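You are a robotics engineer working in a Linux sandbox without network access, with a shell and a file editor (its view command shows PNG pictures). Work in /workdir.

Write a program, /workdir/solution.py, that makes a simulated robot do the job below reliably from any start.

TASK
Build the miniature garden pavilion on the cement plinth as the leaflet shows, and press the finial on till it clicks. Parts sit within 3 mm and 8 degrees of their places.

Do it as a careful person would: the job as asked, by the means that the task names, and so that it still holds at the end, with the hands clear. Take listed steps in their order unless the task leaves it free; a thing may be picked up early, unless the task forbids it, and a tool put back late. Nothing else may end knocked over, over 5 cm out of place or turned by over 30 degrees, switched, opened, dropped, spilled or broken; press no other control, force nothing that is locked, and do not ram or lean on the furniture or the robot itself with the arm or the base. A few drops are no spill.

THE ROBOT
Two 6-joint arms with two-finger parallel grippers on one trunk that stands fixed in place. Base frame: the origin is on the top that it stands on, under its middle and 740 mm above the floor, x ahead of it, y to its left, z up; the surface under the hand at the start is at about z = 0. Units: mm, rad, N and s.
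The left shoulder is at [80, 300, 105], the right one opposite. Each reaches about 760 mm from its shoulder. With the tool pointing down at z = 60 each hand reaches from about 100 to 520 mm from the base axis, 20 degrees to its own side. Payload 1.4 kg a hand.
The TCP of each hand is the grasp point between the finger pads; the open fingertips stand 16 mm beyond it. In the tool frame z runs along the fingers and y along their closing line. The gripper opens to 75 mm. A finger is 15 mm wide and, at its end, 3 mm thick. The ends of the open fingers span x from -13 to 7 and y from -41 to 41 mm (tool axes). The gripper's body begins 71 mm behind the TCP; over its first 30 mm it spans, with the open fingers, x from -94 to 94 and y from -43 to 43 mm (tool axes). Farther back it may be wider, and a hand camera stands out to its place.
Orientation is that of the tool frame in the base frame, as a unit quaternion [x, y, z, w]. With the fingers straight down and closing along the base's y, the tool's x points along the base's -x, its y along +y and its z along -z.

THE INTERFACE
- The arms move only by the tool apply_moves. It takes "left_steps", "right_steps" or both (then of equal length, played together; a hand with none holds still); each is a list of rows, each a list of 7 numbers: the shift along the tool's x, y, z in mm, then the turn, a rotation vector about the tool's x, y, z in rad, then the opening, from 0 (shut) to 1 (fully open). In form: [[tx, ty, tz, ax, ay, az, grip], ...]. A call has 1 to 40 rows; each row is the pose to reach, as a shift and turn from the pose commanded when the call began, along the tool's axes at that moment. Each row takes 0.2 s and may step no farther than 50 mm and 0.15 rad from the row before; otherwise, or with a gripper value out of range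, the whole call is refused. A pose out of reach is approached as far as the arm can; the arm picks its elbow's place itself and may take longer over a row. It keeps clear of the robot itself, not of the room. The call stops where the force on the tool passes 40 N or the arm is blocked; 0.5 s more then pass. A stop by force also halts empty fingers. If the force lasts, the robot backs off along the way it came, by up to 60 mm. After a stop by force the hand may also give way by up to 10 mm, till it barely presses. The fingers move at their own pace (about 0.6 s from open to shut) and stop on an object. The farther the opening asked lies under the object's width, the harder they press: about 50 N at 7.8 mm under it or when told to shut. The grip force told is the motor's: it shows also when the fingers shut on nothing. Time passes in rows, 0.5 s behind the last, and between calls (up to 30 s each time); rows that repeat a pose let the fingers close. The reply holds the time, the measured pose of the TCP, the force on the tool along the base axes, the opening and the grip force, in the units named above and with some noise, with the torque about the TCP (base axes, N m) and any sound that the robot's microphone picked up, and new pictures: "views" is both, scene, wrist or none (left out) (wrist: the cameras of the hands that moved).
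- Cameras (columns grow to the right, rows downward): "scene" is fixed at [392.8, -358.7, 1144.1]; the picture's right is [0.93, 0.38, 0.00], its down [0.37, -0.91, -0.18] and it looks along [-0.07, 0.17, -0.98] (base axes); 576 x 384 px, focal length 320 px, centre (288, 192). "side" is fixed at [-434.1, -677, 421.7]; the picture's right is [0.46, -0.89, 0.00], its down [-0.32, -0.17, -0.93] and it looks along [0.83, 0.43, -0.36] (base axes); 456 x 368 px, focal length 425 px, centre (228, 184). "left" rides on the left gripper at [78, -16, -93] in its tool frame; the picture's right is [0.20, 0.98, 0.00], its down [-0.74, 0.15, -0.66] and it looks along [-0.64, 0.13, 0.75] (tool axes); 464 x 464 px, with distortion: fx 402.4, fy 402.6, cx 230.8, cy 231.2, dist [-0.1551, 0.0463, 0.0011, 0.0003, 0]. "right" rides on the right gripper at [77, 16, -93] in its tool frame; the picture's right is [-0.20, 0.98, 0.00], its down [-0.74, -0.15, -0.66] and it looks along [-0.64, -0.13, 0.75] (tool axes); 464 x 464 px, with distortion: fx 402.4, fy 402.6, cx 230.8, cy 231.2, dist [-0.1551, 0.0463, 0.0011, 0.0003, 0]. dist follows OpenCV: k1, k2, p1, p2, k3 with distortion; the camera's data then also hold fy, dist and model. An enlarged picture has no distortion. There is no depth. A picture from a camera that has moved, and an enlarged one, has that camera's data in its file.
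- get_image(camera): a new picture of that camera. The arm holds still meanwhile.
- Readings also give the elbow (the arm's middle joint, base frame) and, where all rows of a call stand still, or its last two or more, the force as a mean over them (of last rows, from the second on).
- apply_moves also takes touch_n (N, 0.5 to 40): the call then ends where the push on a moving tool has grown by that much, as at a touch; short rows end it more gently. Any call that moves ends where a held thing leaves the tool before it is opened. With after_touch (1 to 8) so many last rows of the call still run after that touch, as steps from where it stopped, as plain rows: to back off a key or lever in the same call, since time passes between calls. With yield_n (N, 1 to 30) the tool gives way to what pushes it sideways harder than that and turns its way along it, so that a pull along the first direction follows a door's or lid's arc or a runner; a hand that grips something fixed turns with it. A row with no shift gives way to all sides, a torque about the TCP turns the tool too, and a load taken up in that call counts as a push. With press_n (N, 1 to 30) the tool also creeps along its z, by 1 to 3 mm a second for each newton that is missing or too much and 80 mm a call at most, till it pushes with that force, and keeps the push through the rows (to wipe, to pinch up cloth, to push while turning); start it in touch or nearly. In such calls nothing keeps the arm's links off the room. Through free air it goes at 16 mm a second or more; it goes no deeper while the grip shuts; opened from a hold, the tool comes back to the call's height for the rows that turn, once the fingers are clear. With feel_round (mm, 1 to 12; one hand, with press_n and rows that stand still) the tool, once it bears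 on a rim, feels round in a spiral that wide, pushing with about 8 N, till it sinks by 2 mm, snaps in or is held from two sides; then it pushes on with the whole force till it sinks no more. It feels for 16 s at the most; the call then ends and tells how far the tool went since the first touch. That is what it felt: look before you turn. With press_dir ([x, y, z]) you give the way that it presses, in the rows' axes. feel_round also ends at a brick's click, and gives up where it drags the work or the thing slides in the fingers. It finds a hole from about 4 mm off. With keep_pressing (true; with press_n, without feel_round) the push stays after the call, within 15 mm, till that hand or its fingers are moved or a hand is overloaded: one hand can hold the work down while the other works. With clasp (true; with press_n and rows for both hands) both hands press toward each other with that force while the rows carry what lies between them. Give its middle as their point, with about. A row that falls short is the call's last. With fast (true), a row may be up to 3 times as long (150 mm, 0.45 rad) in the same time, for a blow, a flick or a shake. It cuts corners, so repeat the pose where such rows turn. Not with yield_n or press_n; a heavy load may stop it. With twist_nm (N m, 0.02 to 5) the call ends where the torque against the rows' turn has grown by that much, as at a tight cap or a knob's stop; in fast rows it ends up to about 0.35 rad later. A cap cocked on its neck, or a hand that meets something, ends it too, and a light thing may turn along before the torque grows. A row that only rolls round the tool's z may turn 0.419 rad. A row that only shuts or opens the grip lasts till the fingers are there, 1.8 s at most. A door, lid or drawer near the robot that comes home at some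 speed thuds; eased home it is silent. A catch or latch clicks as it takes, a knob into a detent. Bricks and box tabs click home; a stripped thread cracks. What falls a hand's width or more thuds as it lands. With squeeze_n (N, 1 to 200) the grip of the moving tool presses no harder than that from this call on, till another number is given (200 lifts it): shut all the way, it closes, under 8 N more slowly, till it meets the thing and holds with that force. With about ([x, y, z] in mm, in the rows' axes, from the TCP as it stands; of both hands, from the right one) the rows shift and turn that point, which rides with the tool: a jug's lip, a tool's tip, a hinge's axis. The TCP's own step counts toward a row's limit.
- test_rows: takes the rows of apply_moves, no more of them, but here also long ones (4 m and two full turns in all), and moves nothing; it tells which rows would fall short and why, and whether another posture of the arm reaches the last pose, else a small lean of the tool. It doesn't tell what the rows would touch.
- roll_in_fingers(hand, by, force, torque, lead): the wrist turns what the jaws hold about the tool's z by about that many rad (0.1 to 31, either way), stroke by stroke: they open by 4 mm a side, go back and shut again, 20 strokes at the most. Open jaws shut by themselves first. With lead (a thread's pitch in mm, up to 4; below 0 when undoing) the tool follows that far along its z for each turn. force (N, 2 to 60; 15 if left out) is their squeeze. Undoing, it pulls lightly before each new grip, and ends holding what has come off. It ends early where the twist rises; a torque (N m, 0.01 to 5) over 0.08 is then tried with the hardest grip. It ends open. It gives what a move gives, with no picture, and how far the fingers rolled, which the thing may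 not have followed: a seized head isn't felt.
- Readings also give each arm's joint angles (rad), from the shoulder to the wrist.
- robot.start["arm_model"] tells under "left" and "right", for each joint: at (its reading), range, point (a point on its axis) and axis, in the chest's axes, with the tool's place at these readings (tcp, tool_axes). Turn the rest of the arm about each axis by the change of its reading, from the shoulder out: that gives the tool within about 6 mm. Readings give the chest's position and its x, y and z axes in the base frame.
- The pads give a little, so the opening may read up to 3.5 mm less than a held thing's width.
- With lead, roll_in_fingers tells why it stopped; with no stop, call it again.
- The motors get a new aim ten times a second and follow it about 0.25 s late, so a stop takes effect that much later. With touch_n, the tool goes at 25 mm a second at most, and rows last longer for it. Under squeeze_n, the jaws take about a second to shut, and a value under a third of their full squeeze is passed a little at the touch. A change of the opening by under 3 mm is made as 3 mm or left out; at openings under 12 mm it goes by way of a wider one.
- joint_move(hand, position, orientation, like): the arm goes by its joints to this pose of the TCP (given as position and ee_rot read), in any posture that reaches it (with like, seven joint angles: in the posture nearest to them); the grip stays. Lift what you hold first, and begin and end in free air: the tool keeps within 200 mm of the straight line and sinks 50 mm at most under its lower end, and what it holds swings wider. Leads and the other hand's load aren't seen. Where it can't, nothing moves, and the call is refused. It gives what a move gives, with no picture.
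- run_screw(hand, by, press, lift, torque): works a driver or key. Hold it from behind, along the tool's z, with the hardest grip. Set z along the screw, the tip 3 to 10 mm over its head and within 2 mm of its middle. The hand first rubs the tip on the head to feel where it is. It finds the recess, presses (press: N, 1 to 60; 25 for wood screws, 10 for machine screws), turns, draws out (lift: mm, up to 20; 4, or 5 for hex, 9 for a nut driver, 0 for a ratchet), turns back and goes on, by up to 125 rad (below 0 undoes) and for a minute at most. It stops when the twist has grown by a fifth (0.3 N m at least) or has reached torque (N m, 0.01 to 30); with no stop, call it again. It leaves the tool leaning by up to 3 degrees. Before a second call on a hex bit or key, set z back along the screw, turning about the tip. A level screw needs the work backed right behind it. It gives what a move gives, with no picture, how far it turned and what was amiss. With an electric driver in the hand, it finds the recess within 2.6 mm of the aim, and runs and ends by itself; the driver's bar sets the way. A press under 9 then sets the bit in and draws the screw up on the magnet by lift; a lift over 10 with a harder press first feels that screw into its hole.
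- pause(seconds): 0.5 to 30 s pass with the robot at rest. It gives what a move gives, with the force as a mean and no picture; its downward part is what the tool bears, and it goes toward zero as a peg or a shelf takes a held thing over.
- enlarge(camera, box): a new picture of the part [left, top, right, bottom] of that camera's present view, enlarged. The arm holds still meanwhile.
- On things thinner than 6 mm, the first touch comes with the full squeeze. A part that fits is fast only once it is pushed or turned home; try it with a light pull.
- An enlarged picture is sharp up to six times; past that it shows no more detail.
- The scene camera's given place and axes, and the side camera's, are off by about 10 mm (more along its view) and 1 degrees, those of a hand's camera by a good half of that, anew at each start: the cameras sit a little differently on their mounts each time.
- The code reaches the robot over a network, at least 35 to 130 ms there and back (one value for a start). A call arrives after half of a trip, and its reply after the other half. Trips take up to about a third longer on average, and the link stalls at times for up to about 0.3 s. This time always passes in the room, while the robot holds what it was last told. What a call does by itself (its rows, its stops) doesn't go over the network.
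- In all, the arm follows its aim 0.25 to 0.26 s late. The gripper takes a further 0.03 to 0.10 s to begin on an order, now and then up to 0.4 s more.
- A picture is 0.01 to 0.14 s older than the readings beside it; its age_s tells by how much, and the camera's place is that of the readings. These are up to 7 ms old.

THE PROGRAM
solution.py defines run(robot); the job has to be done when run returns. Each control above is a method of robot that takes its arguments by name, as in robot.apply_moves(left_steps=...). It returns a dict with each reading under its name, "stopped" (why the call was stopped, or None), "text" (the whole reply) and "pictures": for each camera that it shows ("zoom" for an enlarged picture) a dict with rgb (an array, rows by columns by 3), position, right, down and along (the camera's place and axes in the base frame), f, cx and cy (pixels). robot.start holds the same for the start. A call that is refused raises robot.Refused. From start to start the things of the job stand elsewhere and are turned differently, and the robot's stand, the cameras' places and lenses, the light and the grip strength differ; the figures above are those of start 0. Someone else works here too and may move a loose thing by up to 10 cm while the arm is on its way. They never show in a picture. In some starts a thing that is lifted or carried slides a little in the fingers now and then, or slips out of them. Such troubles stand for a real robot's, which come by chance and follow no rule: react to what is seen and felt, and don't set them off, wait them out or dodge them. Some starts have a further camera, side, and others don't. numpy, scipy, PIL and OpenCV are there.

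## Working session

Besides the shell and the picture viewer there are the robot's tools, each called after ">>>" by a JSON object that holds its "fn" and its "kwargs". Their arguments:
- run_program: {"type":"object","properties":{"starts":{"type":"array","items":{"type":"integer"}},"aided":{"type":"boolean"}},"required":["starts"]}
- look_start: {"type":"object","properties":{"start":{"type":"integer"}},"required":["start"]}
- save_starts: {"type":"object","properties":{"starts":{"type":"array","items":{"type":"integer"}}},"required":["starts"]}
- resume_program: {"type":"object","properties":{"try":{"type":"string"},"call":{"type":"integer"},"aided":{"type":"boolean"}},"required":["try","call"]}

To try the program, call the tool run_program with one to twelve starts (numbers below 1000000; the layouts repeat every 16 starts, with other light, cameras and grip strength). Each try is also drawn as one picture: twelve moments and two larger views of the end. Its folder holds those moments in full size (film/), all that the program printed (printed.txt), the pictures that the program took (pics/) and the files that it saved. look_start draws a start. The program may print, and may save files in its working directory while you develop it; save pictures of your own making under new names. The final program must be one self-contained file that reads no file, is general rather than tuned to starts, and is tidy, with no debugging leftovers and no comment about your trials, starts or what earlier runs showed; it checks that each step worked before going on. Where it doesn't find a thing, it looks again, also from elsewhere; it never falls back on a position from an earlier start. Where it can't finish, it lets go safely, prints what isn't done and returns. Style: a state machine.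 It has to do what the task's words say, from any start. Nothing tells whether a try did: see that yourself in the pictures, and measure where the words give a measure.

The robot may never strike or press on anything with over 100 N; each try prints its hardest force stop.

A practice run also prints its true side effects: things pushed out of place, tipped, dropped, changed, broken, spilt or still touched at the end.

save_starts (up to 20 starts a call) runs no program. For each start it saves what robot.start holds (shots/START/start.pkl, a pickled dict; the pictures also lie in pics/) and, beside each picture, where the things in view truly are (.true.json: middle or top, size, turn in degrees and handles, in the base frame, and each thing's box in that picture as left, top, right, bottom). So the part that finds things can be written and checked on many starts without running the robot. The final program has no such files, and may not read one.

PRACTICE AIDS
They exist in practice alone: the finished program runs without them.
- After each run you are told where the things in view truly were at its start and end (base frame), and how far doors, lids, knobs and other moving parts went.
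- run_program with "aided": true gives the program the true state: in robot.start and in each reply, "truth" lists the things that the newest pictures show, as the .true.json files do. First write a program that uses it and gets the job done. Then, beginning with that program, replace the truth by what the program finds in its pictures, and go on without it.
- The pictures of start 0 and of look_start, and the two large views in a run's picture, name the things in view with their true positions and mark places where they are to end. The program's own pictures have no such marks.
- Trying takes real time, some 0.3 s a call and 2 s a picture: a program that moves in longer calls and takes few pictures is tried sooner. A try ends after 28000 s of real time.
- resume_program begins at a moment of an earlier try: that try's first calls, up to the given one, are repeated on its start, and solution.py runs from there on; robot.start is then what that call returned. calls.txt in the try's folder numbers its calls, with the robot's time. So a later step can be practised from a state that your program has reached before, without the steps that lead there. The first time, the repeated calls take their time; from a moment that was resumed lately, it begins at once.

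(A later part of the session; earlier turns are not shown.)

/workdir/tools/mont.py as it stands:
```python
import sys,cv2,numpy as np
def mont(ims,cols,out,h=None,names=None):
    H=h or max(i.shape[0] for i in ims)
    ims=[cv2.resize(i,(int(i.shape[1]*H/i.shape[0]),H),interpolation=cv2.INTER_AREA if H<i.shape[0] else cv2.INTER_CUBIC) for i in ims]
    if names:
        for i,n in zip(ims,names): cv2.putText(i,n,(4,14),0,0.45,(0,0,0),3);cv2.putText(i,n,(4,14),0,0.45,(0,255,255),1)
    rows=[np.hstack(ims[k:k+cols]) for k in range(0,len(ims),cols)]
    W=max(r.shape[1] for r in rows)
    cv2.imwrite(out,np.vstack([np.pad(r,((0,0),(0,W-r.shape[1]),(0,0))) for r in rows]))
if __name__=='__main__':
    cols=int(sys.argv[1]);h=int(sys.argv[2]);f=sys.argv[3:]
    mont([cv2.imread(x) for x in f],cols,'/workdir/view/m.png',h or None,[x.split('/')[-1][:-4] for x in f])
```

>>> {"fn": "run_program", "kwargs": {"starts": [202,207,208,209,210,211,212,213]}}

```text
start 202: the program ran to its end; ended at 1335 s after 1203 calls; force stops 0; side effects: none; picture: runs/069_start202/film.png
truly, at the start (base frame, mm): cement plinth middle [495.0, 204.0, 15.0], turned 179.0 degrees; step block middle [286.0, 204.0, 10.0], turned -126.0 degrees; miniature table middle [368.0, 269.0, 19.0], turned 80.0 degrees; drum stool middle [210.0, 125.0, 13.0], turned -75.0 degrees; drum stool middle [198.0, -138.0, 13.0], turned -96.0 degrees; grooved post middle [165.0, 543.0, 56.0], turned -97.0 degrees; grooved post middle [158.0, 483.0, 56.0], turned -97.0 degrees; grooved post middle [151.0, 424.0, 56.0], turned -97.0 degrees; grooved post middle [144.0, 364.0, 56.0], turned -97.0 degrees; low railing middle [211.0, 502.0, 22.0], turned -97.0 degrees; low railing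 middle [198.0, 393.0, 22.0], turned -97.0 degrees; lattice screen middle [246.0, 443.0, 41.0], turned -97.0 degrees; beam frame middle [369.0, 429.0, 6.0], turned -17.0 degrees; large roof middle [466.0, -31.0, 32.0], turned 32.0 degrees; small roof middle [122.0, 142.0, 25.0], turned -148.0 degrees; finial middle [310.0, 75.0, 7.0], turned -40.0 degrees
truly, at the end (base frame, mm): cement plinth middle [468.0, 209.0, 15.0], turned -174.0 degrees; step block middle [460.0, 280.0, 17.0], turned -174.0 degrees; miniature table middle [470.0, 190.0, 37.0], turned 78.0 degrees; drum stool middle [439.0, 205.0, 31.0], turned -46.0 degrees; drum stool middle [497.0, 211.0, 31.0], turned -21.0 degrees; grooved post middle [525.0, 149.0, 68.0], turned -173.0 degrees; grooved post middle [514.0, 249.0, 68.0], turned -174.0 degrees; grooved post middle [425.0, 138.0, 68.0], turned -174.0 degrees; grooved post middle [414.0, 238.0, 68.0], turned 6.0 degrees; low railing middle [419.0, 188.0, 46.0], turned 97.0 degrees; low railing middle [519.0, 199.0, 46.0], turned 96.0 degrees; lattice screen middle [475.0, 144.0, 65.0], turned -174.0 degrees; beam frame middle [470.0, 193.0, 116.0], turned 6.0 degrees; large roof middle [469.0, 193.0, 146.0], turned 97.0 degrees; small roof middle [469.0, 193.0, 196.0], turned 7.0 degrees; finial middle [469.0, 193.0, 225.0], turned 155.0 degrees
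pick: the step block is not where it was
The step block is in its place.
The drum stool is in its place.
The miniature table is in its place.
The drum stool is in its place.
The grooved post is in its place.
The grooved post is in its place.
The grooved post is in its place.
The grooved post is in its place.
The lattice screen is in its place.
The low railing is in its place.
The low railing is in its place.
The beam frame is in its place.
The large roof is in its place.
The small roof is in its place.
The finial is in its place.
The pavilion is built, and the finial has clicked on.

start 207: the program ran to its end; ended at 1330 s after 917 calls; force stops 0; side effects: none; picture: runs/069_start207/film.png
truly, at the start (base frame, mm): cement plinth middle [340.0, -181.0, 15.0], turned -97.0 degrees; step block middle [308.0, -413.0, 10.0], turned 32.0 degrees; miniature table middle [507.0, -465.0, 19.0], turned 61.0 degrees; drum stool middle [247.0, -453.0, 13.0], turned 87.0 degrees; drum stool middle [99.0, -469.0, 13.0], turned -64.0 degrees; grooved post middle [239.0, 172.0, 56.0], turned -113.0 degrees; grooved post middle [216.0, 117.0, 56.0], turned -113.0 degrees; grooved post middle [192.0, 61.0, 56.0], turned -113.0 degrees; grooved post middle [169.0, 6.0, 56.0], turned -113.0 degrees; low railing middle [271.0, 120.0, 22.0], turned -113.0 degrees; low railing middle [229.0, 19.0, 22.0], turned -113.0 degrees; lattice screen middle [289.0, 53.0, 41.0], turned -113.0 degrees; beam frame middle [450.0, 23.0, 6.0], turned -92.0 degrees; large roof middle [574.0, -314.0, 32.0], turned 137.0 degrees; small roof middle [380.0, -619.0, 25.0], turned 17.0 degrees; finial middle [305.0, -325.0, 7.0], turned -12.0 degrees
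truly, at the end (base frame, mm): cement plinth middle [340.0, -181.0, 15.0], turned -97.0 degrees; step block middle [268.0, -172.0, 17.0], turned -97.0 degrees; miniature table middle [358.0, -183.0, 37.0], turned 101.0 degrees; drum stool middle [337.0, -210.0, 31.0], turned 151.0 degrees; grooved post middle [299.0, -226.0, 68.0], turned 173.0 degrees; grooved post middle [399.0, -238.0, 68.0], turned 173.0 degrees; grooved post middle [311.0, -127.0, 68.0], turned 173.0 degrees; grooved post middle [411.0, -139.0, 68.0], turned 173.0 degrees; low railing middle [349.0, -233.0, 46.0], turned 173.0 degrees; low railing middle [361.0, -134.0, 46.0], turned 173.0 degrees; lattice screen middle [405.0, -189.0, 65.0], turned -97.0 degrees; beam frame middle [356.0, -183.0, 116.0], turned -97.0 degrees; large roof middle [356.0, -183.0, 146.0], turned 174.0 degrees; small roof middle [356.0, -182.0, 196.0], turned 84.0 degrees; finial middle [356.0, -182.0, 225.0], turned -158.0 degrees
The step block is in its place.
The drum stool is in its place.
The miniature table is in its place.
The drum stool is in its place.
The grooved post is in its place.
The grooved post is in its place.
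The grooved post is in its place.
The grooved post is in its place.
The lattice screen is in its place.
The low railing is in its place.
The low railing is in its place.
The beam frame is in its place.
The large roof is in its place.
The small roof is in its place.
The finial is in its place.
The pavilion is built, and the finial has clicked on.

start 208: the program ran to its end; ended at 1719 s after 1110 calls; force stops 0; side effects: none; picture: runs/069_start208/film.png
truly, at the start (base frame, mm): cement plinth middle [510.0, -194.0, 15.0], turned -82.0 degrees; step block middle [376.0, -632.0, 10.0], turned 25.0 degrees; miniature table middle [354.0, -449.0, 19.0], turned 28.0 degrees; drum stool middle [521.0, -589.0, 13.0], turned 21.0 degrees; grooved post middle [255.0, 179.0, 56.0], turned -117.0 degrees; grooved post middle [227.0, 126.0, 56.0], turned -117.0 degrees; grooved post middle [200.0, 73.0, 56.0], turned -117.0 degrees; grooved post middle [172.0, 19.0, 56.0], turned -117.0 degrees; low railing middle [283.0, 125.0, 22.0], turned -117.0 degrees; low railing middle [232.0, 27.0, 22.0], turned -117.0 degrees; lattice screen middle [295.0, 57.0, 41.0], turned -117.0 degrees; beam frame middle [262.0, -192.0, 6.0], turned 44.0 degrees; large roof middle [589.0, -449.0, 32.0], turned -143.0 degrees; small roof middle [125.0, -453.0, 25.0], turned 103.0 degrees; finial middle [319.0, -377.0, 7.0], turned -143.0 degrees; leaflet middle [562.0, 186.0, 133.0], turned -107.0 degrees
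truly, at the end (base frame, mm): cement plinth middle [473.0, -199.0, 15.0], turned -101.0 degrees; step block middle [403.0, -185.0, 17.0], turned -101.0 degrees; miniature table middle [492.0, -203.0, 37.0], turned 41.0 degrees; drum stool middle [469.0, -227.0, 31.0], turned 51.0 degrees; grooved post middle [449.0, -142.0, 68.0], turned 169.0 degrees; grooved post middle [547.0, -161.0, 68.0], turned 169.0 degrees; grooved post middle [528.0, -260.0, 68.0], turned 169.0 degrees; low railing middle [498.0, -152.0, 46.0], turned 169.0 degrees; lattice screen middle [537.0, -211.0, 65.0], turned -101.0 degrees; beam frame middle [489.0, -201.0, 116.0], turned -101.0 degrees; large roof middle [488.0, -201.0, 146.0], turned -101.0 degrees; small roof middle [488.0, -201.0, 196.0], turned -101.0 degrees; finial middle [488.0, -201.0, 225.0], turned -151.0 degrees
set_down: the right arm was stopped: stopped in row 16 (right hand): the held thing left the tool; the commanded pose is now the measured one
The step block is in its place.
The drum stool is in its place.
The drum stool is in its place.
The miniature table is in its place.
The grooved post is in its place.
The grooved post is in its place.
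The grooved post is in its place.
The grooved post is in its place.
The lattice screen is in its place.
The low railing is in its place.
The low railing is in its place.
The beam frame is in its place.
The large roof is in its place.
The small roof is in its place.
pick: the finial is not where it was
The finial is in its place.
The pavilion is built, and the finial has clicked on.

start 209: the program ran to its end; ended at 1143 s after 767 calls; force stops 0; side effects: none; picture: runs/069_start209/film.png
truly, at the start (base frame, mm): cement plinth middle [190.0, -91.0, 15.0], turned -91.0 degrees; step block middle [353.0, -373.0, 10.0], turned 19.0 degrees; miniature table middle [296.0, 41.0, 19.0], turned -15.0 degrees; drum stool middle [644.0, -73.0, 13.0], turned 149.0 degrees; drum stool middle [539.0, -352.0, 13.0], turned -121.0 degrees; grooved post middle [218.0, 298.0, 56.0], turned -94.0 degrees; grooved post middle [214.0, 238.0, 56.0], turned -94.0 degrees; grooved post middle [210.0, 178.0, 56.0], turned -94.0 degrees; grooved post middle [206.0, 118.0, 56.0], turned -94.0 degrees; low railing middle [266.0, 260.0, 22.0], turned -94.0 degrees; low railing middle [258.0, 150.0, 22.0], turned -94.0 degrees; lattice screen middle [304.0, 202.0, 41.0], turned -94.0 degrees; beam frame middle [416.0, 309.0, 6.0], turned -165.0 degrees; large roof middle [427.0, -197.0, 32.0], turned 11.0 degrees; small roof middle [451.0, -358.0, 25.0], turned 10.0 degrees; finial middle [267.0, -324.0, 7.0], turned -25.0 degrees
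truly, at the end (base frame, mm): cement plinth middle [190.0, -91.0, 15.0], turned -91.0 degrees; step block middle [117.0, -89.0, 17.0], turned -91.0 degrees; miniature table middle [208.0, -91.0, 37.0], turned -8.0 degrees; drum stool middle [192.0, -62.0, 31.0], turned 35.0 degrees; grooved post middle [254.0, -142.0, 68.0], turned 89.0 degrees; grooved post middle [156.0, -40.0, 68.0], turned 179.0 degrees; grooved post middle [256.0, -42.0, 68.0], turned 179.0 degrees; grooved post middle [154.0, -140.0, 68.0], turned -91.0 degrees; low railing middle [206.0, -41.0, 46.0], turned -2.0 degrees; low railing middle [203.0, -140.0, 46.0], turned 178.0 degrees; lattice screen middle [254.0, -92.0, 65.0], turned -91.0 degrees; beam frame middle [205.0, -90.0, 116.0], turned 89.0 degrees; large roof middle [206.0, -91.0, 146.0], turned 89.0 degrees; small roof middle [205.0, -91.0, 196.0], turned 89.0 degrees; finial middle [205.0, -91.0, 225.0], turned -138.0 degrees
The step block is in its place.
The drum stool is in its place.
The drum stool is in its place.
The miniature table is in its place.
The grooved post is in its place.
The grooved post is in its place.
The grooved post is in its place.
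The grooved post is in its place.
The lattice screen is in its place.
The low railing is in its place.
The low railing is in its place.
The beam frame is in its place.
The large roof is in its place.
The small roof is in its place.
The finial is in its place.
The pavilion is built, and the finial has clicked on.

start 210: the program ran to its end; ended at 1400 s after 937 calls; force stops 0; side effects: none; picture: runs/069_start210/film.png
truly, at the start (base frame, mm): cement plinth middle [370.0, -185.0, 15.0], turned -95.0 degrees; step block middle [106.0, -116.0, 10.0], turned -173.0 degrees; miniature table middle [214.0, -366.0, 19.0], turned -117.0 degrees; drum stool middle [218.0, -241.0, 13.0], turned 117.0 degrees; drum stool middle [476.0, -627.0, 13.0], turned -148.0 degrees; grooved post middle [259.0, 132.0, 56.0], turned -92.0 degrees; grooved post middle [257.0, 72.0, 56.0], turned -92.0 degrees; grooved post middle [256.0, 12.0, 56.0], turned -92.0 degrees; grooved post middle [254.0, -48.0, 56.0], turned -92.0 degrees; low railing middle [308.0, 96.0, 22.0], turned -92.0 degrees; low railing middle [305.0, -14.0, 22.0], turned -92.0 degrees; lattice screen middle [348.0, 40.0, 41.0], turned -92.0 degrees; beam frame middle [456.0, 96.0, 6.0], turned 168.0 degrees; large roof middle [592.0, -422.0, 32.0], turned 15.0 degrees; small roof middle [321.0, -388.0, 25.0], turned -162.0 degrees; finial middle [90.0, -554.0, 7.0], turned 118.0 degrees
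truly, at the end (base frame, mm): cement plinth middle [370.0, -185.0, 15.0], turned -95.0 degrees; step block middle [298.0, -178.0, 17.0], turned -95.0 degrees; miniature table middle [388.0, -187.0, 37.0], turned -54.0 degrees; drum stool middle [368.0, -214.0, 31.0], turned -137.0 degrees; grooved post middle [331.0, -231.0, 68.0], turned 175.0 degrees; grooved post middle [340.0, -132.0, 68.0], turned 175.0 degrees; grooved post middle [430.0, -240.0, 68.0], turned 175.0 degrees; grooved post middle [439.0, -140.0, 68.0], turned 175.0 degrees; low railing middle [380.0, -235.0, 46.0], turned 175.0 degrees; low railing middle [389.0, -136.0, 46.0], turned 175.0 degrees; lattice screen middle [434.0, -190.0, 65.0], turned -95.0 degrees; beam frame middle [385.0, -185.0, 116.0], turned 175.0 degrees; large roof middle [385.0, -185.0, 146.0], turned -5.0 degrees; small roof middle [385.0, -185.0, 196.0], turned 175.0 degrees; finial middle [385.0, -185.0, 225.0], turned 142.0 degrees
pass_tier: the left arm can't reach that far
The step block is in its place.
The drum stool is in its place.
The drum stool is in its place.
The miniature table is in its place.
The grooved post is in its place.
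The grooved post is in its place.
The grooved post is in its place.
The grooved post is in its place.
The lattice screen is in its place.
The low railing is in its place.
The low railing is in its place.
The beam frame is in its place.
The large roof is in its place.
The small roof is in its place.
The finial is in its place.
The pavilion is built, and the finial has clicked on.

start 211: the program ran to its end; ended at 1350 s after 1015 calls; force stops 0; side effects: none; picture: runs/069_start211/film.png
truly, at the start (base frame, mm): cement plinth middle [302.0, 85.0, 15.0], turned -88.0 degrees; step block middle [464.0, 14.0, 10.0], turned 109.0 degrees; miniature table middle [353.0, -84.0, 19.0], turned -114.0 degrees; drum stool middle [250.0, -199.0, 13.0], turned -37.0 degrees; grooved post middle [194.0, 448.0, 56.0], turned -92.0 degrees; grooved post middle [191.0, 388.0, 56.0], turned -92.0 degrees; grooved post middle [189.0, 328.0, 56.0], turned -92.0 degrees; grooved post middle [187.0, 268.0, 56.0], turned -92.0 degrees; low railing middle [242.0, 412.0, 22.0], turned -92.0 degrees; low railing middle [238.0, 302.0, 22.0], turned -92.0 degrees; lattice screen middle [282.0, 355.0, 41.0], turned -92.0 degrees; beam frame middle [391.0, 264.0, 6.0], turned -90.0 degrees; large roof middle [499.0, -172.0, 32.0], turned 31.0 degrees; small roof middle [393.0, -402.0, 25.0], turned 146.0 degrees; leaflet middle [597.0, 305.0, 133.0], turned -89.0 degrees; parts holder middle [235.0, 357.0, 9.0], turned -92.0 degrees
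truly, at the end (base frame, mm): cement plinth middle [302.0, 85.0, 15.0], turned -88.0 degrees; step block middle [230.0, 83.0, 17.0], turned -89.0 degrees; miniature table middle [322.0, 85.0, 37.0], turned -104.0 degrees; drum stool middle [302.0, 114.0, 31.0], turned 31.0 degrees; grooved post middle [369.0, 36.0, 68.0], turned -178.0 degrees; grooved post middle [269.0, 34.0, 68.0], turned -178.0 degrees; grooved post middle [266.0, 134.0, 68.0], turned -88.0 degrees; grooved post middle [366.0, 136.0, 68.0], turned 2.0 degrees; low railing middle [319.0, 35.0, 46.0], turned -178.0 degrees; low railing middle [316.0, 135.0, 46.0], turned 2.0 degrees; lattice screen middle [367.0, 86.0, 65.0], turned 92.0 degrees; beam frame middle [318.0, 85.0, 116.0], turned -88.0 degrees; large roof middle [318.0, 85.0, 146.0], turned 91.0 degrees; small roof middle [317.0, 85.0, 196.0], turned -89.0 degrees; finial middle [317.0, 85.0, 225.0], turned -101.0 degrees
The step block is in its place.
The drum stool is in its place.
The drum stool is in its place.
The miniature table is in its place.
The grooved post is in its place.
The grooved post is in its place.
The grooved post is in its place.
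The grooved post is in its place.
The lattice screen is in its place.
The low railing is in its place.
The low railing is in its place.
The beam frame is in its place.
The large roof is in its place.
The small roof is in its place.
The finial is in its place.
The pavilion is built, and the finial has clicked on.

start 212: the program ran to its end; ended at 1308 s after 1069 calls; force stops 0; side effects: none; picture: runs/069_start212/film.png
truly, at the start (base frame, mm): cement plinth middle [283.0, -140.0, 15.0], turned -10.0 degrees; step block middle [170.0, -439.0, 10.0], turned 67.0 degrees; miniature table middle [490.0, -135.0, 19.0], turned -117.0 degrees; drum stool middle [548.0, -135.0, 13.0], turned 106.0 degrees; drum stool middle [588.0, -224.0, 13.0], turned 119.0 degrees; grooved post middle [178.0, 231.0, 56.0], turned -98.0 degrees; grooved post middle [169.0, 171.0, 56.0], turned -98.0 degrees; grooved post middle [161.0, 112.0, 56.0], turned -98.0 degrees; grooved post middle [152.0, 52.0, 56.0], turned -98.0 degrees; low railing middle [222.0, 189.0, 22.0], turned -98.0 degrees; low railing middle [207.0, 80.0, 22.0], turned -98.0 degrees; lattice screen middle [256.0, 128.0, 41.0], turned -98.0 degrees; beam frame middle [394.0, 159.0, 6.0], turned 81.0 degrees; large roof middle [325.0, -363.0, 32.0], turned -105.0 degrees; small roof middle [407.0, -534.0, 25.0], turned -158.0 degrees; finial middle [416.0, -206.0, 7.0], turned -64.0 degrees
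truly, at the end (base frame, mm): cement plinth middle [283.0, -140.0, 15.0], turned -10.0 degrees; step block middle [271.0, -211.0, 17.0], turned -10.0 degrees; miniature table middle [285.0, -122.0, 37.0], turned -163.0 degrees; drum stool middle [254.0, -135.0, 31.0], turned 160.0 degrees; drum stool middle [311.0, -145.0, 31.0], turned 143.0 degrees; grooved post middle [244.0, -68.0, 68.0], turned 170.0 degrees; grooved post middle [227.0, -167.0, 68.0], turned -100.0 degrees; grooved post middle [343.0, -85.0, 68.0], turned -100.0 degrees; low railing middle [334.0, -134.0, 46.0], turned -100.0 degrees; low railing middle [236.0, -118.0, 46.0], turned -99.0 degrees; lattice screen middle [294.0, -76.0, 65.0], turned 170.0 degrees; beam frame middle [286.0, -126.0, 116.0], turned -10.0 degrees; large roof middle [286.0, -126.0, 146.0], turned -10.0 degrees; small roof middle [286.0, -125.0, 196.0], turned -99.0 degrees; finial middle [286.0, -125.0, 225.0], turned -152.0 degrees
The step block is in its place.
The drum stool is in its place.
The drum stool is in its place.
The miniature table is in its place.
The grooved post is in its place.
The grooved post is in its place.
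The grooved post is in its place.
The grooved post is in its place.
The lattice screen is in its place.
The low railing is in its place.
The low railing is in its place.
The beam frame is in its place.
The large roof is in its place.
The small roof is in its place.
The finial is in its place.
The pavilion is built, and the finial has clicked on.

start 213: the program ran to its end; ended at 2193 s after 1671 calls; force stops 0; side effects: none; picture: runs/069_start213/film.png
truly, at the start (base frame, mm): cement plinth middle [216.0, -103.0, 15.0], turned 172.0 degrees; step block middle [195.0, -351.0, 10.0], turned 146.0 degrees; miniature table middle [260.0, -264.0, 19.0], turned -37.0 degrees; drum stool middle [551.0, -329.0, 13.0], turned -70.0 degrees; drum stool middle [438.0, -425.0, 13.0], turned -128.0 degrees; grooved post middle [154.0, 224.0, 56.0], turned -64.0 degrees; grooved post middle [180.0, 170.0, 56.0], turned -64.0 degrees; grooved post middle [206.0, 116.0, 56.0], turned -64.0 degrees; grooved post middle [232.0, 62.0, 56.0], turned -64.0 degrees; low railing middle [214.0, 214.0, 22.0], turned -64.0 degrees; low railing middle [262.0, 115.0, 22.0], turned -64.0 degrees; lattice screen middle [276.0, 183.0, 41.0], turned -64.0 degrees; beam frame middle [435.0, 146.0, 6.0], turned -112.0 degrees; large roof middle [439.0, -175.0, 32.0], turned -69.0 degrees; small roof middle [269.0, -477.0, 25.0], turned -56.0 degrees; finial middle [302.0, -353.0, 7.0], turned 49.0 degrees
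truly, at the end (base frame, mm): cement plinth middle [216.0, -103.0, 15.0], turned 172.0 degrees; step block middle [226.0, -32.0, 17.0], turned 172.0 degrees; miniature table middle [213.0, -122.0, 37.0], turned 7.0 degrees; drum stool middle [187.0, -100.0, 31.0], turned -69.0 degrees; drum stool middle [244.0, -108.0, 31.0], turned 36.0 degrees; grooved post middle [172.0, -61.0, 68.0], turned -98.0 degrees; grooved post middle [271.0, -75.0, 68.0], turned -98.0 degrees; grooved post middle [257.0, -175.0, 68.0], turned 172.0 degrees; grooved post middle [158.0, -160.0, 68.0], turned -98.0 degrees; low railing middle [165.0, -111.0, 46.0], turned -98.0 degrees; low railing middle [263.0, -125.0, 46.0], turned -98.0 degrees; lattice screen middle [207.0, -167.0, 65.0], turned 172.0 degrees; beam frame middle [215.0, -118.0, 116.0], turned 172.0 degrees; large roof middle [215.0, -117.0, 146.0], turned -8.0 degrees; small roof middle [215.0, -117.0, 196.0], turned 82.0 degrees; finial middle [215.0, -117.0, 225.0], turned -129.0 degrees
The step block is in its place.
The drum stool is in its place.
The drum stool is in its place.
The miniature table is in its place.
The grooved post is in its place.
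The grooved post is in its place.
The grooved post is in its place.
The grooved post is in its place.
The lattice screen is in its place.
The low railing is in its place.
The low railing is in its place.
withdraw: the beam frame does not go into its place
grasp: the left arm was stopped: stopped in row 6 (left hand): the held thing left the tool; the commanded pose is now the measured one
withdraw: the beam frame does not go into its place
withdraw: the beam frame does not go into its place
withdraw: the beam frame does not go into its place
withdraw: the beam frame does not go into its place
The beam frame is in its place.
The large roof is in its place.
The small roof is in its place.
The finial is in its place.
The pavilion is built, and the finial has clicked on.
```

```bash
cd /workdir; awk '/errand beam frame/{p=1} /The beam frame is in its place/{p=0} p' runs/069_start213/dev.txt | grep -v "^ *[0-9]* *v[0-9]\|runup \|lean (\|picture moved\|grip " | cut -c1-150 | head -120; grep -n "checked\|in its place" runs/069_start213/dev.txt | cut -c1-120
```

```text
 757   errand beam frame left tilt 20 hold (0.0 -50.5 9.5) cost 7.5 drop 0 place (0.0 0.0 110.0)
 757 [pick] t=927 call=886 rss 443
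 764   around (-0.7 0.5 -0.7 0.1 -0.3 -0.9) runups 1
 766 [bring] t=949 call=900 rss 443
 772   watcher None own (-48 128 66)
 780   hover ->dip call=911 (-0.2 0.3 0.5 0.1 -0.1 0.1) F(-0.1 0.9 1.7) runups 3 aim (0.0 0.0)
 785   dip ->withdraw call=916 (0.3 0.6 0.1 0.6 0.1 -0.1) F(0.3 -0.2 11.3) 
 798   hover ->dip call=928 (-1.5 -1.5 2.5 0.0 -0.2 0.1) F(0.1 0.3 0.3) runups 4 aim (-1.0 -1.1)
 803   dip ->withdraw call=933 (-0.6 -0.4 0.1 0.7 0.1 -0.2) F(-0.4 0.8 9.7) 
 822   hover ->dip call=947 (0.6 -0.4 3.3 0.3 -0.0 0.0) F(0.4 -0.6 2.2) runups 5 aim (1.5 0.3)
 826   dip ->withdraw call=952 (4.4 0.4 0.4 0.5 -0.2 -0.2) F(-0.8 4.2 10.1) 
 844   hover ->dip call=966 (-2.8 -1.4 1.0 0.0 0.1 0.0) F(0.0 1.1 0.9) runups 5 aim (-2.2 -1.2)
 849   dip ->withdraw call=971 (-0.3 -0.5 0.1 0.6 -0.1 -0.3) F(0.8 -0.3 11.3) 
 852 >> withdraw: the beam frame does not go into its place
 852 [recover] t=1063 call=974 rss 443
 854 [survey] t=1067 call=977 rss 443
 866 [choose] t=1079 call=990 rss 443
 868   errand beam frame left tilt 20 hold (0.0 -50.5 9.5) cost 14.4 drop 0.0 place None
 868 [set_down] t=1079 call=990 rss 443
 878 [choose] t=1101 call=997 rss 443
 879   errand beam frame left tilt -20 hold (0.0 -50.5 9.5) cost 10.1 drop 0 place (0.0 0.0 110.0)
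 879 [pick] t=1101 call=997 rss 443
 885   around (0.7 1.5 0.5 -0.5 -0.5 -0.4) runups 1
 887   !! apply_moves stopped in row 6 (left hand): the held thing left the tool; the commanded pose is now the measured one {}
 887 >> grasp: the left arm was stopped: stopped in row 6 (left hand): the held thing left the tool; the commanded pose is now the measured one
 887 [recover] t=1121 call=1010 rss 443
 888 [trace] t=1126 call=1013 rss 443
 906      polish 850/0.94 > 850/0.94 (391.1 288.9 6.3)
 906    search beam frame True views [324, 325, 326, 327] (391.1 288.9 6.0) yaw 166 lean 0 
 927      polish 949/0.93 > 951/0.94 (391.1 289.1 6.1)
 927    search beam frame True views [328, 329, 330, 331] (391.1 289.1 6.0) yaw 76 lean 0 
 927 [choose] t=1174 call=1031 rss 443
 927   errand beam frame left tilt 40 hold (0.0 50.5 8.0) cost 10.1 drop 0 place (0.0 0.0 110.0)
 927 [pick] t=1174 call=1031 rss 443
 935   around (-1.0 1.3 0.3 -0.3 -0.0 -0.2) runups 1
 938 [bring] t=1202 call=1044 rss 443
 943   watcher None own (54 124 23)
 950   hover ->dip call=1055 (-0.6 0.4 2.2 0.5 0.0 0.1) F(-1.0 1.1 -0.2) runups 3 aim (0.0 0.0)
 955   dip ->withdraw call=1060 (2.3 -0.5 -0.1 -0.3 -0.2 0.1) F(-1.6 2.6 9.0) 
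 970   hover ->dip call=1072 (-1.8 0.8 1.3 0.3 0.1 -0.1) F(0.5 -1.0 0.8) runups 4 aim (-1.1 0.4)
 975   dip ->withdraw call=1077 (1.4 -0.1 -0.1 -0.1 -0.3 -0.1) F(1.2 1.3 9.3) 
 989   hover ->dip call=1089 (-3.1 0.4 2.9 0.4 0.0 -0.1) F(0.5 -0.7 1.0) runups 4 aim (-2.3 0.6)
 993   dip ->withdraw call=1094 (1.1 -0.7 -0.2 -0.2 -0.6 -0.4) F(-0.1 0.2 9.7) 
1004   hover ->dip call=1104 (-3.5 1.5 1.3 0.3 0.1 -0.0) F(0.8 1.1 0.9) runups 3 aim (-2.7 1.3)
1009   dip ->withdraw call=1109 (0.8 0.7 -0.1 -0.1 -0.6 -0.1) F(0.8 1.0 9.7) 
1012 >> withdraw: the beam frame does not go into its place
1012 [recover] t=1302 call=1112 rss 443
1013 [survey] t=1306 call=1115 rss 443
1025 [choose] t=1318 call=1128 rss 443
1026   errand beam frame left tilt 40 hold (0.0 50.5 8.0) cost 16.5 drop 0.0 place None
1026 [set_down] t=1318 call=1128 rss 443
1035 [choose] t=1338 call=1135 rss 443
1036   errand beam frame left tilt -20 hold (0.0 -50.5 9.5) cost 10.5 drop 0 place (0.0 0.0 110.0)
1036 [pick] t=1338 call=1135 rss 443
1042   around (-0.4 0.7 -0.3 -0.8 -0.2 -0.2) runups 0
1044 [bring] t=1359 call=1147 rss 443
1050   watcher None own (56 66 127)
1052   hover ->dip call=1154 (-0.3 -0.0 1.6 0.1 0.5 -0.3) F(-0.2 -0.1 2.7) runups 1 aim (0.0 0.0)
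1057   dip ->withdraw call=1159 (-2.9 1.6 0.9 -0.1 1.1 -0.3) F(-0.9 0.1 12.2) 
1067   hover ->dip call=1167 (1.2 -0.8 1.9 0.4 0.2 0.1) F(-0.4 -0.1 2.2) runups 2 aim (0.9 -0.4)
1072   dip ->withdraw call=1172 (-2.4 0.6 1.0 -0.0 1.0 -0.4) F(-0.7 1.6 10.8) 
1086   hover ->dip call=1184 (1.1 -1.1 1.8 0.6 0.3 -0.1) F(-0.1 -1.9 1.9) runups 4 aim (0.7 -1.7)
1091   dip ->withdraw call=1189 (-0.5 -1.1 1.2 -0.0 0.9 -0.5) F(-1.0 -0.5 10.2) 
1103   hover ->dip call=1199 (1.4 -0.2 2.0 0.4 0.2 0.1) F(-1.1 -0.9 2.7) runups 3 aim (1.8 0.2)
1108   dip ->withdraw call=1204 (-3.4 0.9 0.8 -0.2 -0.5 -0.0) F(-0.8 0.1 9.2) 
1112 >> withdraw: the beam frame does not go into its place
1112 [recover] t=1447 call=1207 rss 443
1114 [survey] t=1451 call=1210 rss 443
1128 [choose] t=1467 call=1224 rss 443
1129   errand beam frame left tilt -20 hold (0.0 -50.5 9.5) cost 14.7 drop 0.0 place None
1129 [set_down] t=1467 call=1224 rss 443
1141 [choose] t=1492 call=1231 rss 443
1141   errand beam frame left tilt 20 hold (0.0 -50.5 9.5) cost 12.1 drop 0 place (0.0 0.0 110.0)
1141 [pick] t=1492 call=1231 rss 443
1147   around (-0.3 1.1 -0.1 -0.1 -0.0 -0.3) runups 0
1149 [bring] t=1510 call=1243 rss 443
1156   watcher None own (-49 129 64)
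1166   hover ->dip call=1256 (0.1 0.7 2.6 0.3 -0.0 0.0) F(0.0 -0.2 1.2) runups 4 aim (0.0 0.0)
1170   dip ->withdraw call=1261 (4.0 1.5 1.1 0.8 -0.5 -0.2) F(-0.2 2.0 9.8) 
1186   hover ->dip call=1275 (-0.9 -0.7 3.1 0.3 -0.4 -0.0) F(0.2 0.1 1.0) runups 5 aim (-0.9 -0.7)
1190   dip ->withdraw call=1280 (1.7 -0.6 0.7 0.6 -0.4 -0.2) F(-1.7 3.1 9.7) 
1206   hover ->dip call=1294 (-2.2 -1.1 2.0 0.2 -0.0 0.1) F(-0.3 -0.5 2.0) runups 5 aim (-2.0 -0.8)
1211   dip ->withdraw call=1299 (1.0 -0.6 0.6 0.5 -0.4 -0.2) F(-0.4 1.6 9.9) 
1227   hover ->dip call=1313 (-3.1 -1.0 0.7 0.2 0.0 0.2) F(0.6 1.4 0.2) runups 5 aim (-2.8 -1.1)
1232   dip ->withdraw call=1318 (-1.1 -0.4 0.3 1.0 0.5 -0.4) F(-0.1 2.9 8.8) 
1235 >> withdraw: the beam frame does not go into its place
1235 [recover] t=1636 call=1321 rss 443
1238 [survey] t=1641 call=1324 rss 443
1249 [choose] t=1652 call=1337 rss 443
1251   errand beam frame left tilt 20 hold (0.0 -50.5 9.5) cost 14.5 drop 0.0 place None
1251 [set_down] t=1652 call=1337 rss 443
1260 [choose] t=1675 call=1344 rss 443
1263   errand beam frame left tilt 30 hold (0.0 -50.5 8.0) cost 13.8 drop 0 place (0.0 0.0 110.0)
1263 [pick] t=1675 call=1344 rss 443
1270   around (-1.1 0.6 0.2 0.1 -0.3 -0.3) runups 2
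1272 [bring] t=1699 call=1360 rss 443
1278   watcher None own (-46 136 42)
1285   hover ->dip call=1371 (-0.3 0.5 2.5 0.2 -0.5 0.1) F(0.8 0.0 0.8) runups 3 aim (0.0 0.0)
1290   dip ->withdraw call=1376 (1.5 0.6 0.4 0.5 -0.3 -0.0) F(-0.7 1.4 10.9) 
1301   hover ->dip call=1386 (-1.9 -0.2 0.5 0.2 -0.1 0.1) F(-0.1 2.2 -0.3) runups 3 aim (-1.2 -0.6)
1306   dip ->withdraw call=1391 (-0.0 0.4 0.0 0.6 -0.2 -0.2) F(-0.5 0.4 9.3) 
1324   hover ->dip call=1405 (-2.5 -0.7 1.3 0.2 -0.2 0.2) F(0.6 0.9 0.0) runups 5 aim (-2.4 -1.3)
1328   dip ->withdraw call=1410 (0.3 0.1 -0.1 0.6 -0.3 -0.2) F(0.3 1.4 9.1) 
1350   hover ->dip call=1428 (-2.7 -0.9 3.2 0.3 -0.2 0.1) F(0.4 0.6 1.1) runups 7 aim (-2.7 -1.6)
1355   dip ->withdraw call=1433 (1.0 0.9 -0.2 0.8 -0.3 -0.1) F(0.2 3.0 9.7) 
1359 >> withdraw: the beam frame does not go into its place
1359 [recover] t=1818 call=1436 rss 443
1361 [survey] t=1822 call=1439 rss 443
1374 [choose] t=1835 call=1452 rss 443
1375   errand beam frame left tilt 30 hold (0.0 -50.5 8.0) cost 16.4 drop 0.0 place None
1375 [set_down] t=1835 call=1452 rss 443
1385 [choose] t=1856 call=1459 rss 443
1387   errand beam frame left tilt -20 hold (0.0 -50.5 9.5) cost 14.6 drop 0 place (0.0 0.0 110.0)
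1387 [pick] t=1856 call=1459 rss 443
1394   around (1.4 1.0 1.3 -0.3 -0.3 -0.3) runups 1
1397 [bring] t=1880 call=1473 rss 443
1403   watcher None own (58 65 126)
1412   hover ->dip call=1486 (-0.6 -0.2 2.1 0.2 0.2 0.1) F(-1.0 -0.7 0.4) runups 4 aim (0.0 0.0)
1414   dip ->sink call=1488 (-0.3 0.1 -4.1 -0.5 -0.1 -0.2) F(-0.1 -0.2 1.6) 
1416   sink ->release call=1490 (-1.3 0.7 -6.7 0.3 0.2 -0.1) F(0.5 -3.1 3.4) 
122: 148 >> The step block is in its place.
123: 148   checked (0.2 -0.2 0.6 -0.7 -0.0 -0.1) at (228.1 -28.4 17.6)
182: 209 >> The drum stool is in its place.
183: 209   checked (0.2 -0.1 0.5 -0.5 0.3 -0.0) at (245.4 -105.3 30.9)
232: 258 >> The drum stool is in its place.
233: 258   checked (-0.1 0.3 0.4 -0.5 0.2 0.0) at (188.4 -97.2 30.9)
297: 312 >> The miniature table is in its place.
298: 312   checked (0.3 0.2 0.2 -0.1 0.1 -0.0) at (213.6 -119.2 36.7)
374: 396 >> The grooved post is in its place.
375: 396   checked (0.0 0.0 0.0 0.0 0.0 0.0) at (158.3 -159.9 68.0)
441: 454 >> The grooved post is in its place.
442: 454   checked (0.0 0.0 0.0 0.0 0.0 0.0) at (256.6 -176.2 67.9)
506: 506 >> The grooved post is in its place.
507: 506   checked (0.0 0.0 0.0 0.0 0.0 0.0) at (273.0 -77.5 67.8)
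582: 562 >> The grooved post is in its place.
583: 562   checked (0.0 0.0 0.0 0.0 0.0 0.0) at (173.9 -61.7 67.9)
742: 630 >> The lattice screen is in its place.
743: 630   checked (-0.2 0.2 0.0 0.2 -0.0 -1.0) at (207.3 -168.3 64.9)
890: 688 >> The low railing is in its place.
891: 688   checked (0.1 -0.0 0.0 0.6 0.2 0.2) at (264.4 -126.7 45.8)
1035: 757 >> The low railing is in its place.
1036: 757   checked (-0.2 0.5 0.6 -0.3 -0.2 0.7) at (166.3 -110.2 46.5)
2065:1419 >> The beam frame is in its place.
2066:1419   checked (-0.6 0.4 0.9 0.1 -0.3 -0.1) at (215.6 -119.4 116.8)
2130:1461 >> The large roof is in its place.
2131:1461   checked (-1.1 0.5 0.1 0.1 -0.1 -0.2) at (216.4 -118.5 145.9)
2206:1502 >> The small roof is in its place.
2207:1502   checked (-0.4 -1.0 -0.4 -0.1 -0.1 -0.2) at (215.9 -117.5 195.4)
2306:1592 >> The finial is in its place.
2307:1592   checked (-1.1 -0.9 -1.3 -0.1 0.1 -0.0) at (216.9 -117.6 223.4)
```

```bash
cd /workdir; awk '/errand beam frame/{p=1} p' runs/069_start213/dev.txt | sed -n 12,110p | cut -c1-150
```

```text
 766     v288 beam frame m0.89 n347 s2 (0.8 0.2 0.4 0.4 -0.0 -0.4)
 766 [bring] t=949 call=900 rss 443
 769      picture moved (-0.6 0.9 0.3 -0.0 0.1 0.0)
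 770     v289 plinth m0.78 n86 s1 (-0.5 0.4 0.3 0.0 0.0 0.0)
 770     v289 grooved post m0.69 n16 s1 (0.2 0.4 -0.1 0.0 -0.0 -0.0)
 770     v289 grooved post m0.61 n126 s7 (0.6 -0.1 0.1 -0.0 0.1 0.0)
 770     v289 beam frame m0.86 n345 s1 (0.1 0.1 -0.1 -0.0 0.1 0.0)
 771     v290 plinth m0.76 n143 s2 (-0.7 -0.4 -0.1 -0.0 0.0 0.0)
 771     v290 grooved post None m0.35 n62 (0.24 0.57)
 771     v290 grooved post None m0.21 n54 (0.25 0.75)
 771     v290 grooved post m0.58 n95 s4 (0.4 -0.1 0.1 -0.0 0.1 -0.0)
 771     v290 beam frame m0.85 n344 s1 (0.1 0.1 -0.1 -0.0 0.1 0.0)
 772     v291 plinth m0.78 n141 s1 (-0.2 -0.1 -0.0 -0.0 0.0 -0.0)
 772     v291 grooved post None m0.31 n63 (0.24 0.55)
 772     v291 grooved post None m0.22 n55 (0.25 0.74)
 772     v291 grooved post m0.56 n95 s3 (0.3 -0.1 0.0 -0.0 0.1 -0.0)
 772     v291 beam frame m0.85 n345 s0 (0.1 0.1 -0.1 -0.0 0.0 0.0)
 772   watcher None own (-48 128 66)
 774      runup (-0.30 -0.08 -0.01 0.33 -0.54 -0.13) (0.4 1.5 0.5)
 775     v292 plinth m0.80 n166 s1 (0.5 -0.1 0.0 0.0 -0.0 -0.0)
 775     v292 grooved post False m0.40 n84 (0.24 0.65)
 775     v292 grooved post False m0.22 n91 (0.40 0.72)
 775     v292 grooved post m0.66 n68 s3 (0.4 -0.1 0.1 0.0 0.0 -0.0)
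 775     v292 beam frame m0.83 n344 s1 (0.1 0.0 -0.1 -0.0 0.0 0.0)
 777      runup (0.10 0.14 0.21 0.07 0.15 0.22) (-0.7 0.9 -2.2)
 777     v293 plinth m0.80 n171 s2 (-0.6 -0.1 -0.0 0.0 0.0 0.0)
 777     v293 grooved post False m0.44 n84 (0.26 0.77)
 777     v293 grooved post False m0.20 n89 (0.39 0.82)
 777     v293 grooved post m0.67 n65 s1 (0.2 -0.0 0.0 0.0 0.0 -0.0)
 777     v293 beam frame m0.81 n345 s1 (0.1 0.0 -0.1 -0.0 0.0 0.0)
 779      runup (-0.01 0.31 0.03 -0.10 -0.01 0.01) (0.3 -0.5 -2.3)
 780     v294 plinth m0.80 n170 s1 (-0.2 -0.0 0.0 0.0 0.0 0.0)
 780     v294 grooved post False m0.19 n87 (0.26 0.57)
 780     v294 grooved post False m0.22 n91 (0.38 0.82)
 780     v294 grooved post m0.70 n68 s1 (0.1 -0.0 0.0 0.0 0.0 0.0)
 780     v294 beam frame m0.81 n344 s1 (0.1 0.1 -0.2 -0.0 0.0 0.0)
 780   hover ->dip call=911 (-0.2 0.3 0.5 0.1 -0.1 0.1) F(-0.1 0.9 1.7) runups 3 aim (0.0 0.0)
 781      lean (-0.0 -0.0 -2.5) lag (0.4 1.2 0.5 -0.6 0.6 -0.3) tool (166.1 -106.6 139.8) F(-1.1 2.8 1.6)
 782      lean (-0.0 -0.0 -2.5) lag (0.4 2.0 0.8 0.1 0.3 -0.2) tool (166.1 -106.4 139.8) F(0.6 -1.3 6.6)
 783      lean (-0.0 -0.0 -2.5) lag (0.4 2.7 1.3 0.6 -0.1 -0.0) tool (166.2 -106.4 139.7) F(-0.2 0.9 7.1)
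 784     v295 plinth m0.78 n171 s1 (-0.3 0.5 0.2 0.0 0.0 -0.1)
 784     v295 grooved post False m0.24 n90 (0.26 0.53)
 784     v295 grooved post False m0.21 n91 (0.38 0.80)
 785     v295 grooved post m0.67 n71 s1 (0.2 -0.0 0.0 -0.0 0.0 -0.0)
 785     v295 beam frame m0.83 n348 s1 (0.0 0.0 -0.0 0.0 0.2 0.0)
 785   dip ->withdraw call=916 (0.3 0.6 0.1 0.6 0.1 -0.1) F(0.3 -0.2 11.3) 
 788     v296 plinth m0.78 n157 s0 (-0.3 -0.1 0.0 0.0 0.0 0.0)
 788     v296 grooved post False m0.23 n78 (0.29 0.47)
 788     v296 grooved post False m0.21 n78 (0.37 0.82)
 788     v296 grooved post m0.67 n88 s0 (0.1 -0.0 0.0 -0.0 0.0 0.0)
 788     v296 beam frame m0.82 n348 s2 (0.0 0.0 -0.0 0.0 0.2 0.0)
 790      runup (-0.23 -0.26 0.92 -0.17 -0.29 -0.27) (0.3 2.8 -2.6)
 790     v297 plinth m0.77 n165 s1 (-0.2 0.2 0.2 0.0 0.0 0.0)
 790     v297 grooved post False m0.20 n90 (0.29 0.51)
 790     v297 grooved post False m0.23 n88 (0.39 0.81)
 790     v297 grooved post m0.72 n59 s0 (0.1 -0.0 0.0 -0.0 0.0 0.0)
 791     v297 beam frame m0.81 n347 s2 (0.0 0.0 -0.0 -0.0 0.2 0.0)
 792      runup (-0.12 0.40 0.02 0.39 0.06 0.07) (0.7 1.7 -3.1)
 793     v298 plinth m0.79 n164 s0 (0.1 -0.2 -0.0 -0.0 -0.0 -0.0)
 793     v298 grooved post False m0.22 n90 (0.31 0.52)
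 793     v298 grooved post False m0.20 n88 (0.39 0.82)
 793     v298 grooved post m0.69 n60 s1 (0.2 -0.0 0.0 -0.0 0.0 0.0)
 793     v298 beam frame m0.83 n346 s1 (0.0 0.0 -0.1 -0.0 0.2 0.0)
 795      runup (-0.05 0.11 0.17 0.08 0.03 -0.17) (0.4 0.9 -1.7)
 796     v299 plinth m0.82 n165 s1 (-0.2 -0.2 -0.1 -0.0 0.0 0.0)
 796     v299 grooved post False m0.22 n84 (0.26 0.52)
 796     v299 grooved post False m0.18 n90 (0.39 0.84)
 796     v299 grooved post m0.69 n63 s1 (0.2 -0.0 0.0 -0.0 0.0 0.0)
 796     v299 beam frame m0.82 n347 s2 (0.0 0.0 -0.1 -0.0 0.2 0.0)
 797      runup (-0.09 -0.14 0.24 -0.05 -0.16 0.06) (-0.0 0.8 -0.2)
 798     v300 plinth m0.81 n166 s0 (-0.2 -0.0 0.0 0.0 0.0 0.0)
 798     v300 grooved post None m0.30 n83 (0.23 0.61)
 798     v300 grooved post False m0.18 n90 (0.39 0.83)
 798     v300 grooved post m0.71 n63 s0 (0.1 -0.0 0.0 -0.0 0.0 0.0)
 798     v300 beam frame m0.79 n348 s2 (0.0 0.0 -0.1 -0.0 0.2 0.0)
 798   hover ->dip call=928 (-1.5 -1.5 2.5 0.0 -0.2 0.1) F(0.1 0.3 0.3) runups 4 aim (-1.0 -1.1)
 799      lean (-0.0 -0.0 -2.5) lag (0.4 1.7 0.2 -0.4 0.5 -0.3) tool (165.1 -105.2 139.5) F(-0.1 0.4 1.5)
 800      lean (-0.0 -0.0 -2.5) lag (0.4 2.3 0.8 0.0 0.3 -0.1) tool (165.0 -105.3 139.3) F(-0.3 -0.1 5.3)
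 801      lean (-0.0 -0.0 -2.5) lag (0.3 2.9 1.3 0.6 -0.1 0.1) tool (165.0 -105.6 139.1) F(-0.8 1.4 8.1)
 803     v301 plinth m0.76 n172 s0 (-0.0 0.3 0.1 0.0 0.0 -0.0)
 803     v301 grooved post False m0.26 n87 (0.27 0.46)
 803     v301 grooved post False m0.21 n90 (0.38 0.80)
 803     v301 grooved post m0.69 n66 s1 (0.2 -0.0 0.0 -0.0 0.0 0.0)
 803     v301 beam frame m0.82 n346 s3 (0.1 0.1 -0.1 0.0 0.3 0.0)
 803   dip ->withdraw call=933 (-0.6 -0.4 0.1 0.7 0.1 -0.2) F(-0.4 0.8 9.7) 
 807     v302 plinth m0.79 n157 s1 (-0.5 0.2 0.2 0.0 0.0 0.0)
 807     v302 grooved post False m0.23 n75 (0.27 0.46)
 807     v302 grooved post False m0.15 n78 (0.37 0.81)
 807     v302 grooved post m0.68 n84 s0 (0.0 0.0 0.0 -0.0 0.0 0.0)
 807     v302 beam frame m0.82 n343 s5 (0.1 0.1 -0.1 0.0 0.3 0.0)
 809      runup (-0.29 -0.06 0.87 -0.03 -0.00 -0.13) (1.4 3.4 -3.9)
 810     v303 plinth m0.80 n133 s1 (0.5 -0.2 -0.1 -0.0 -0.1 -0.0)
 810     v303 grooved post False m0.24 n105 (0.32 0.38)
 810     v303 grooved post False m0.22 n90 (0.39 0.80)
 810     v303 grooved post m0.69 n67 s0 (0.1 -0.0 0.0 -0.0 0.0 0.0)
 810     v303 beam frame m0.83 n344 s4 (0.1 0.1 -0.1 0.0 0.3 0.0)
 812      runup (-0.07 -0.27 0.71 -0.35 -0.06 0.02) (-0.0 1.2 -1.4)
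 813     v304 plinth m0.77 n168 s0 (-0.1 -0.1 -0.0 0.0 -0.0 0.0)
 813     v304 grooved post False m0.29 n86 (0.26 0.60)
```

```bash
cd /workdir; R=runs/069_start213; python3 tools/mont.py 2 680 $R/v290.jpg $R/v295.jpg $R/v301.jpg $R/v345.jpg; ls $R/film | head -20
```

```text
00_0s.png
01_45s.png
02_138s.png
03_232s.png
04_376s.png
05_585s.png
06_913s.png
07_1079s.png
08_1318s.png
09_1544s.png
10_1934s.png
11_2193s.png
```

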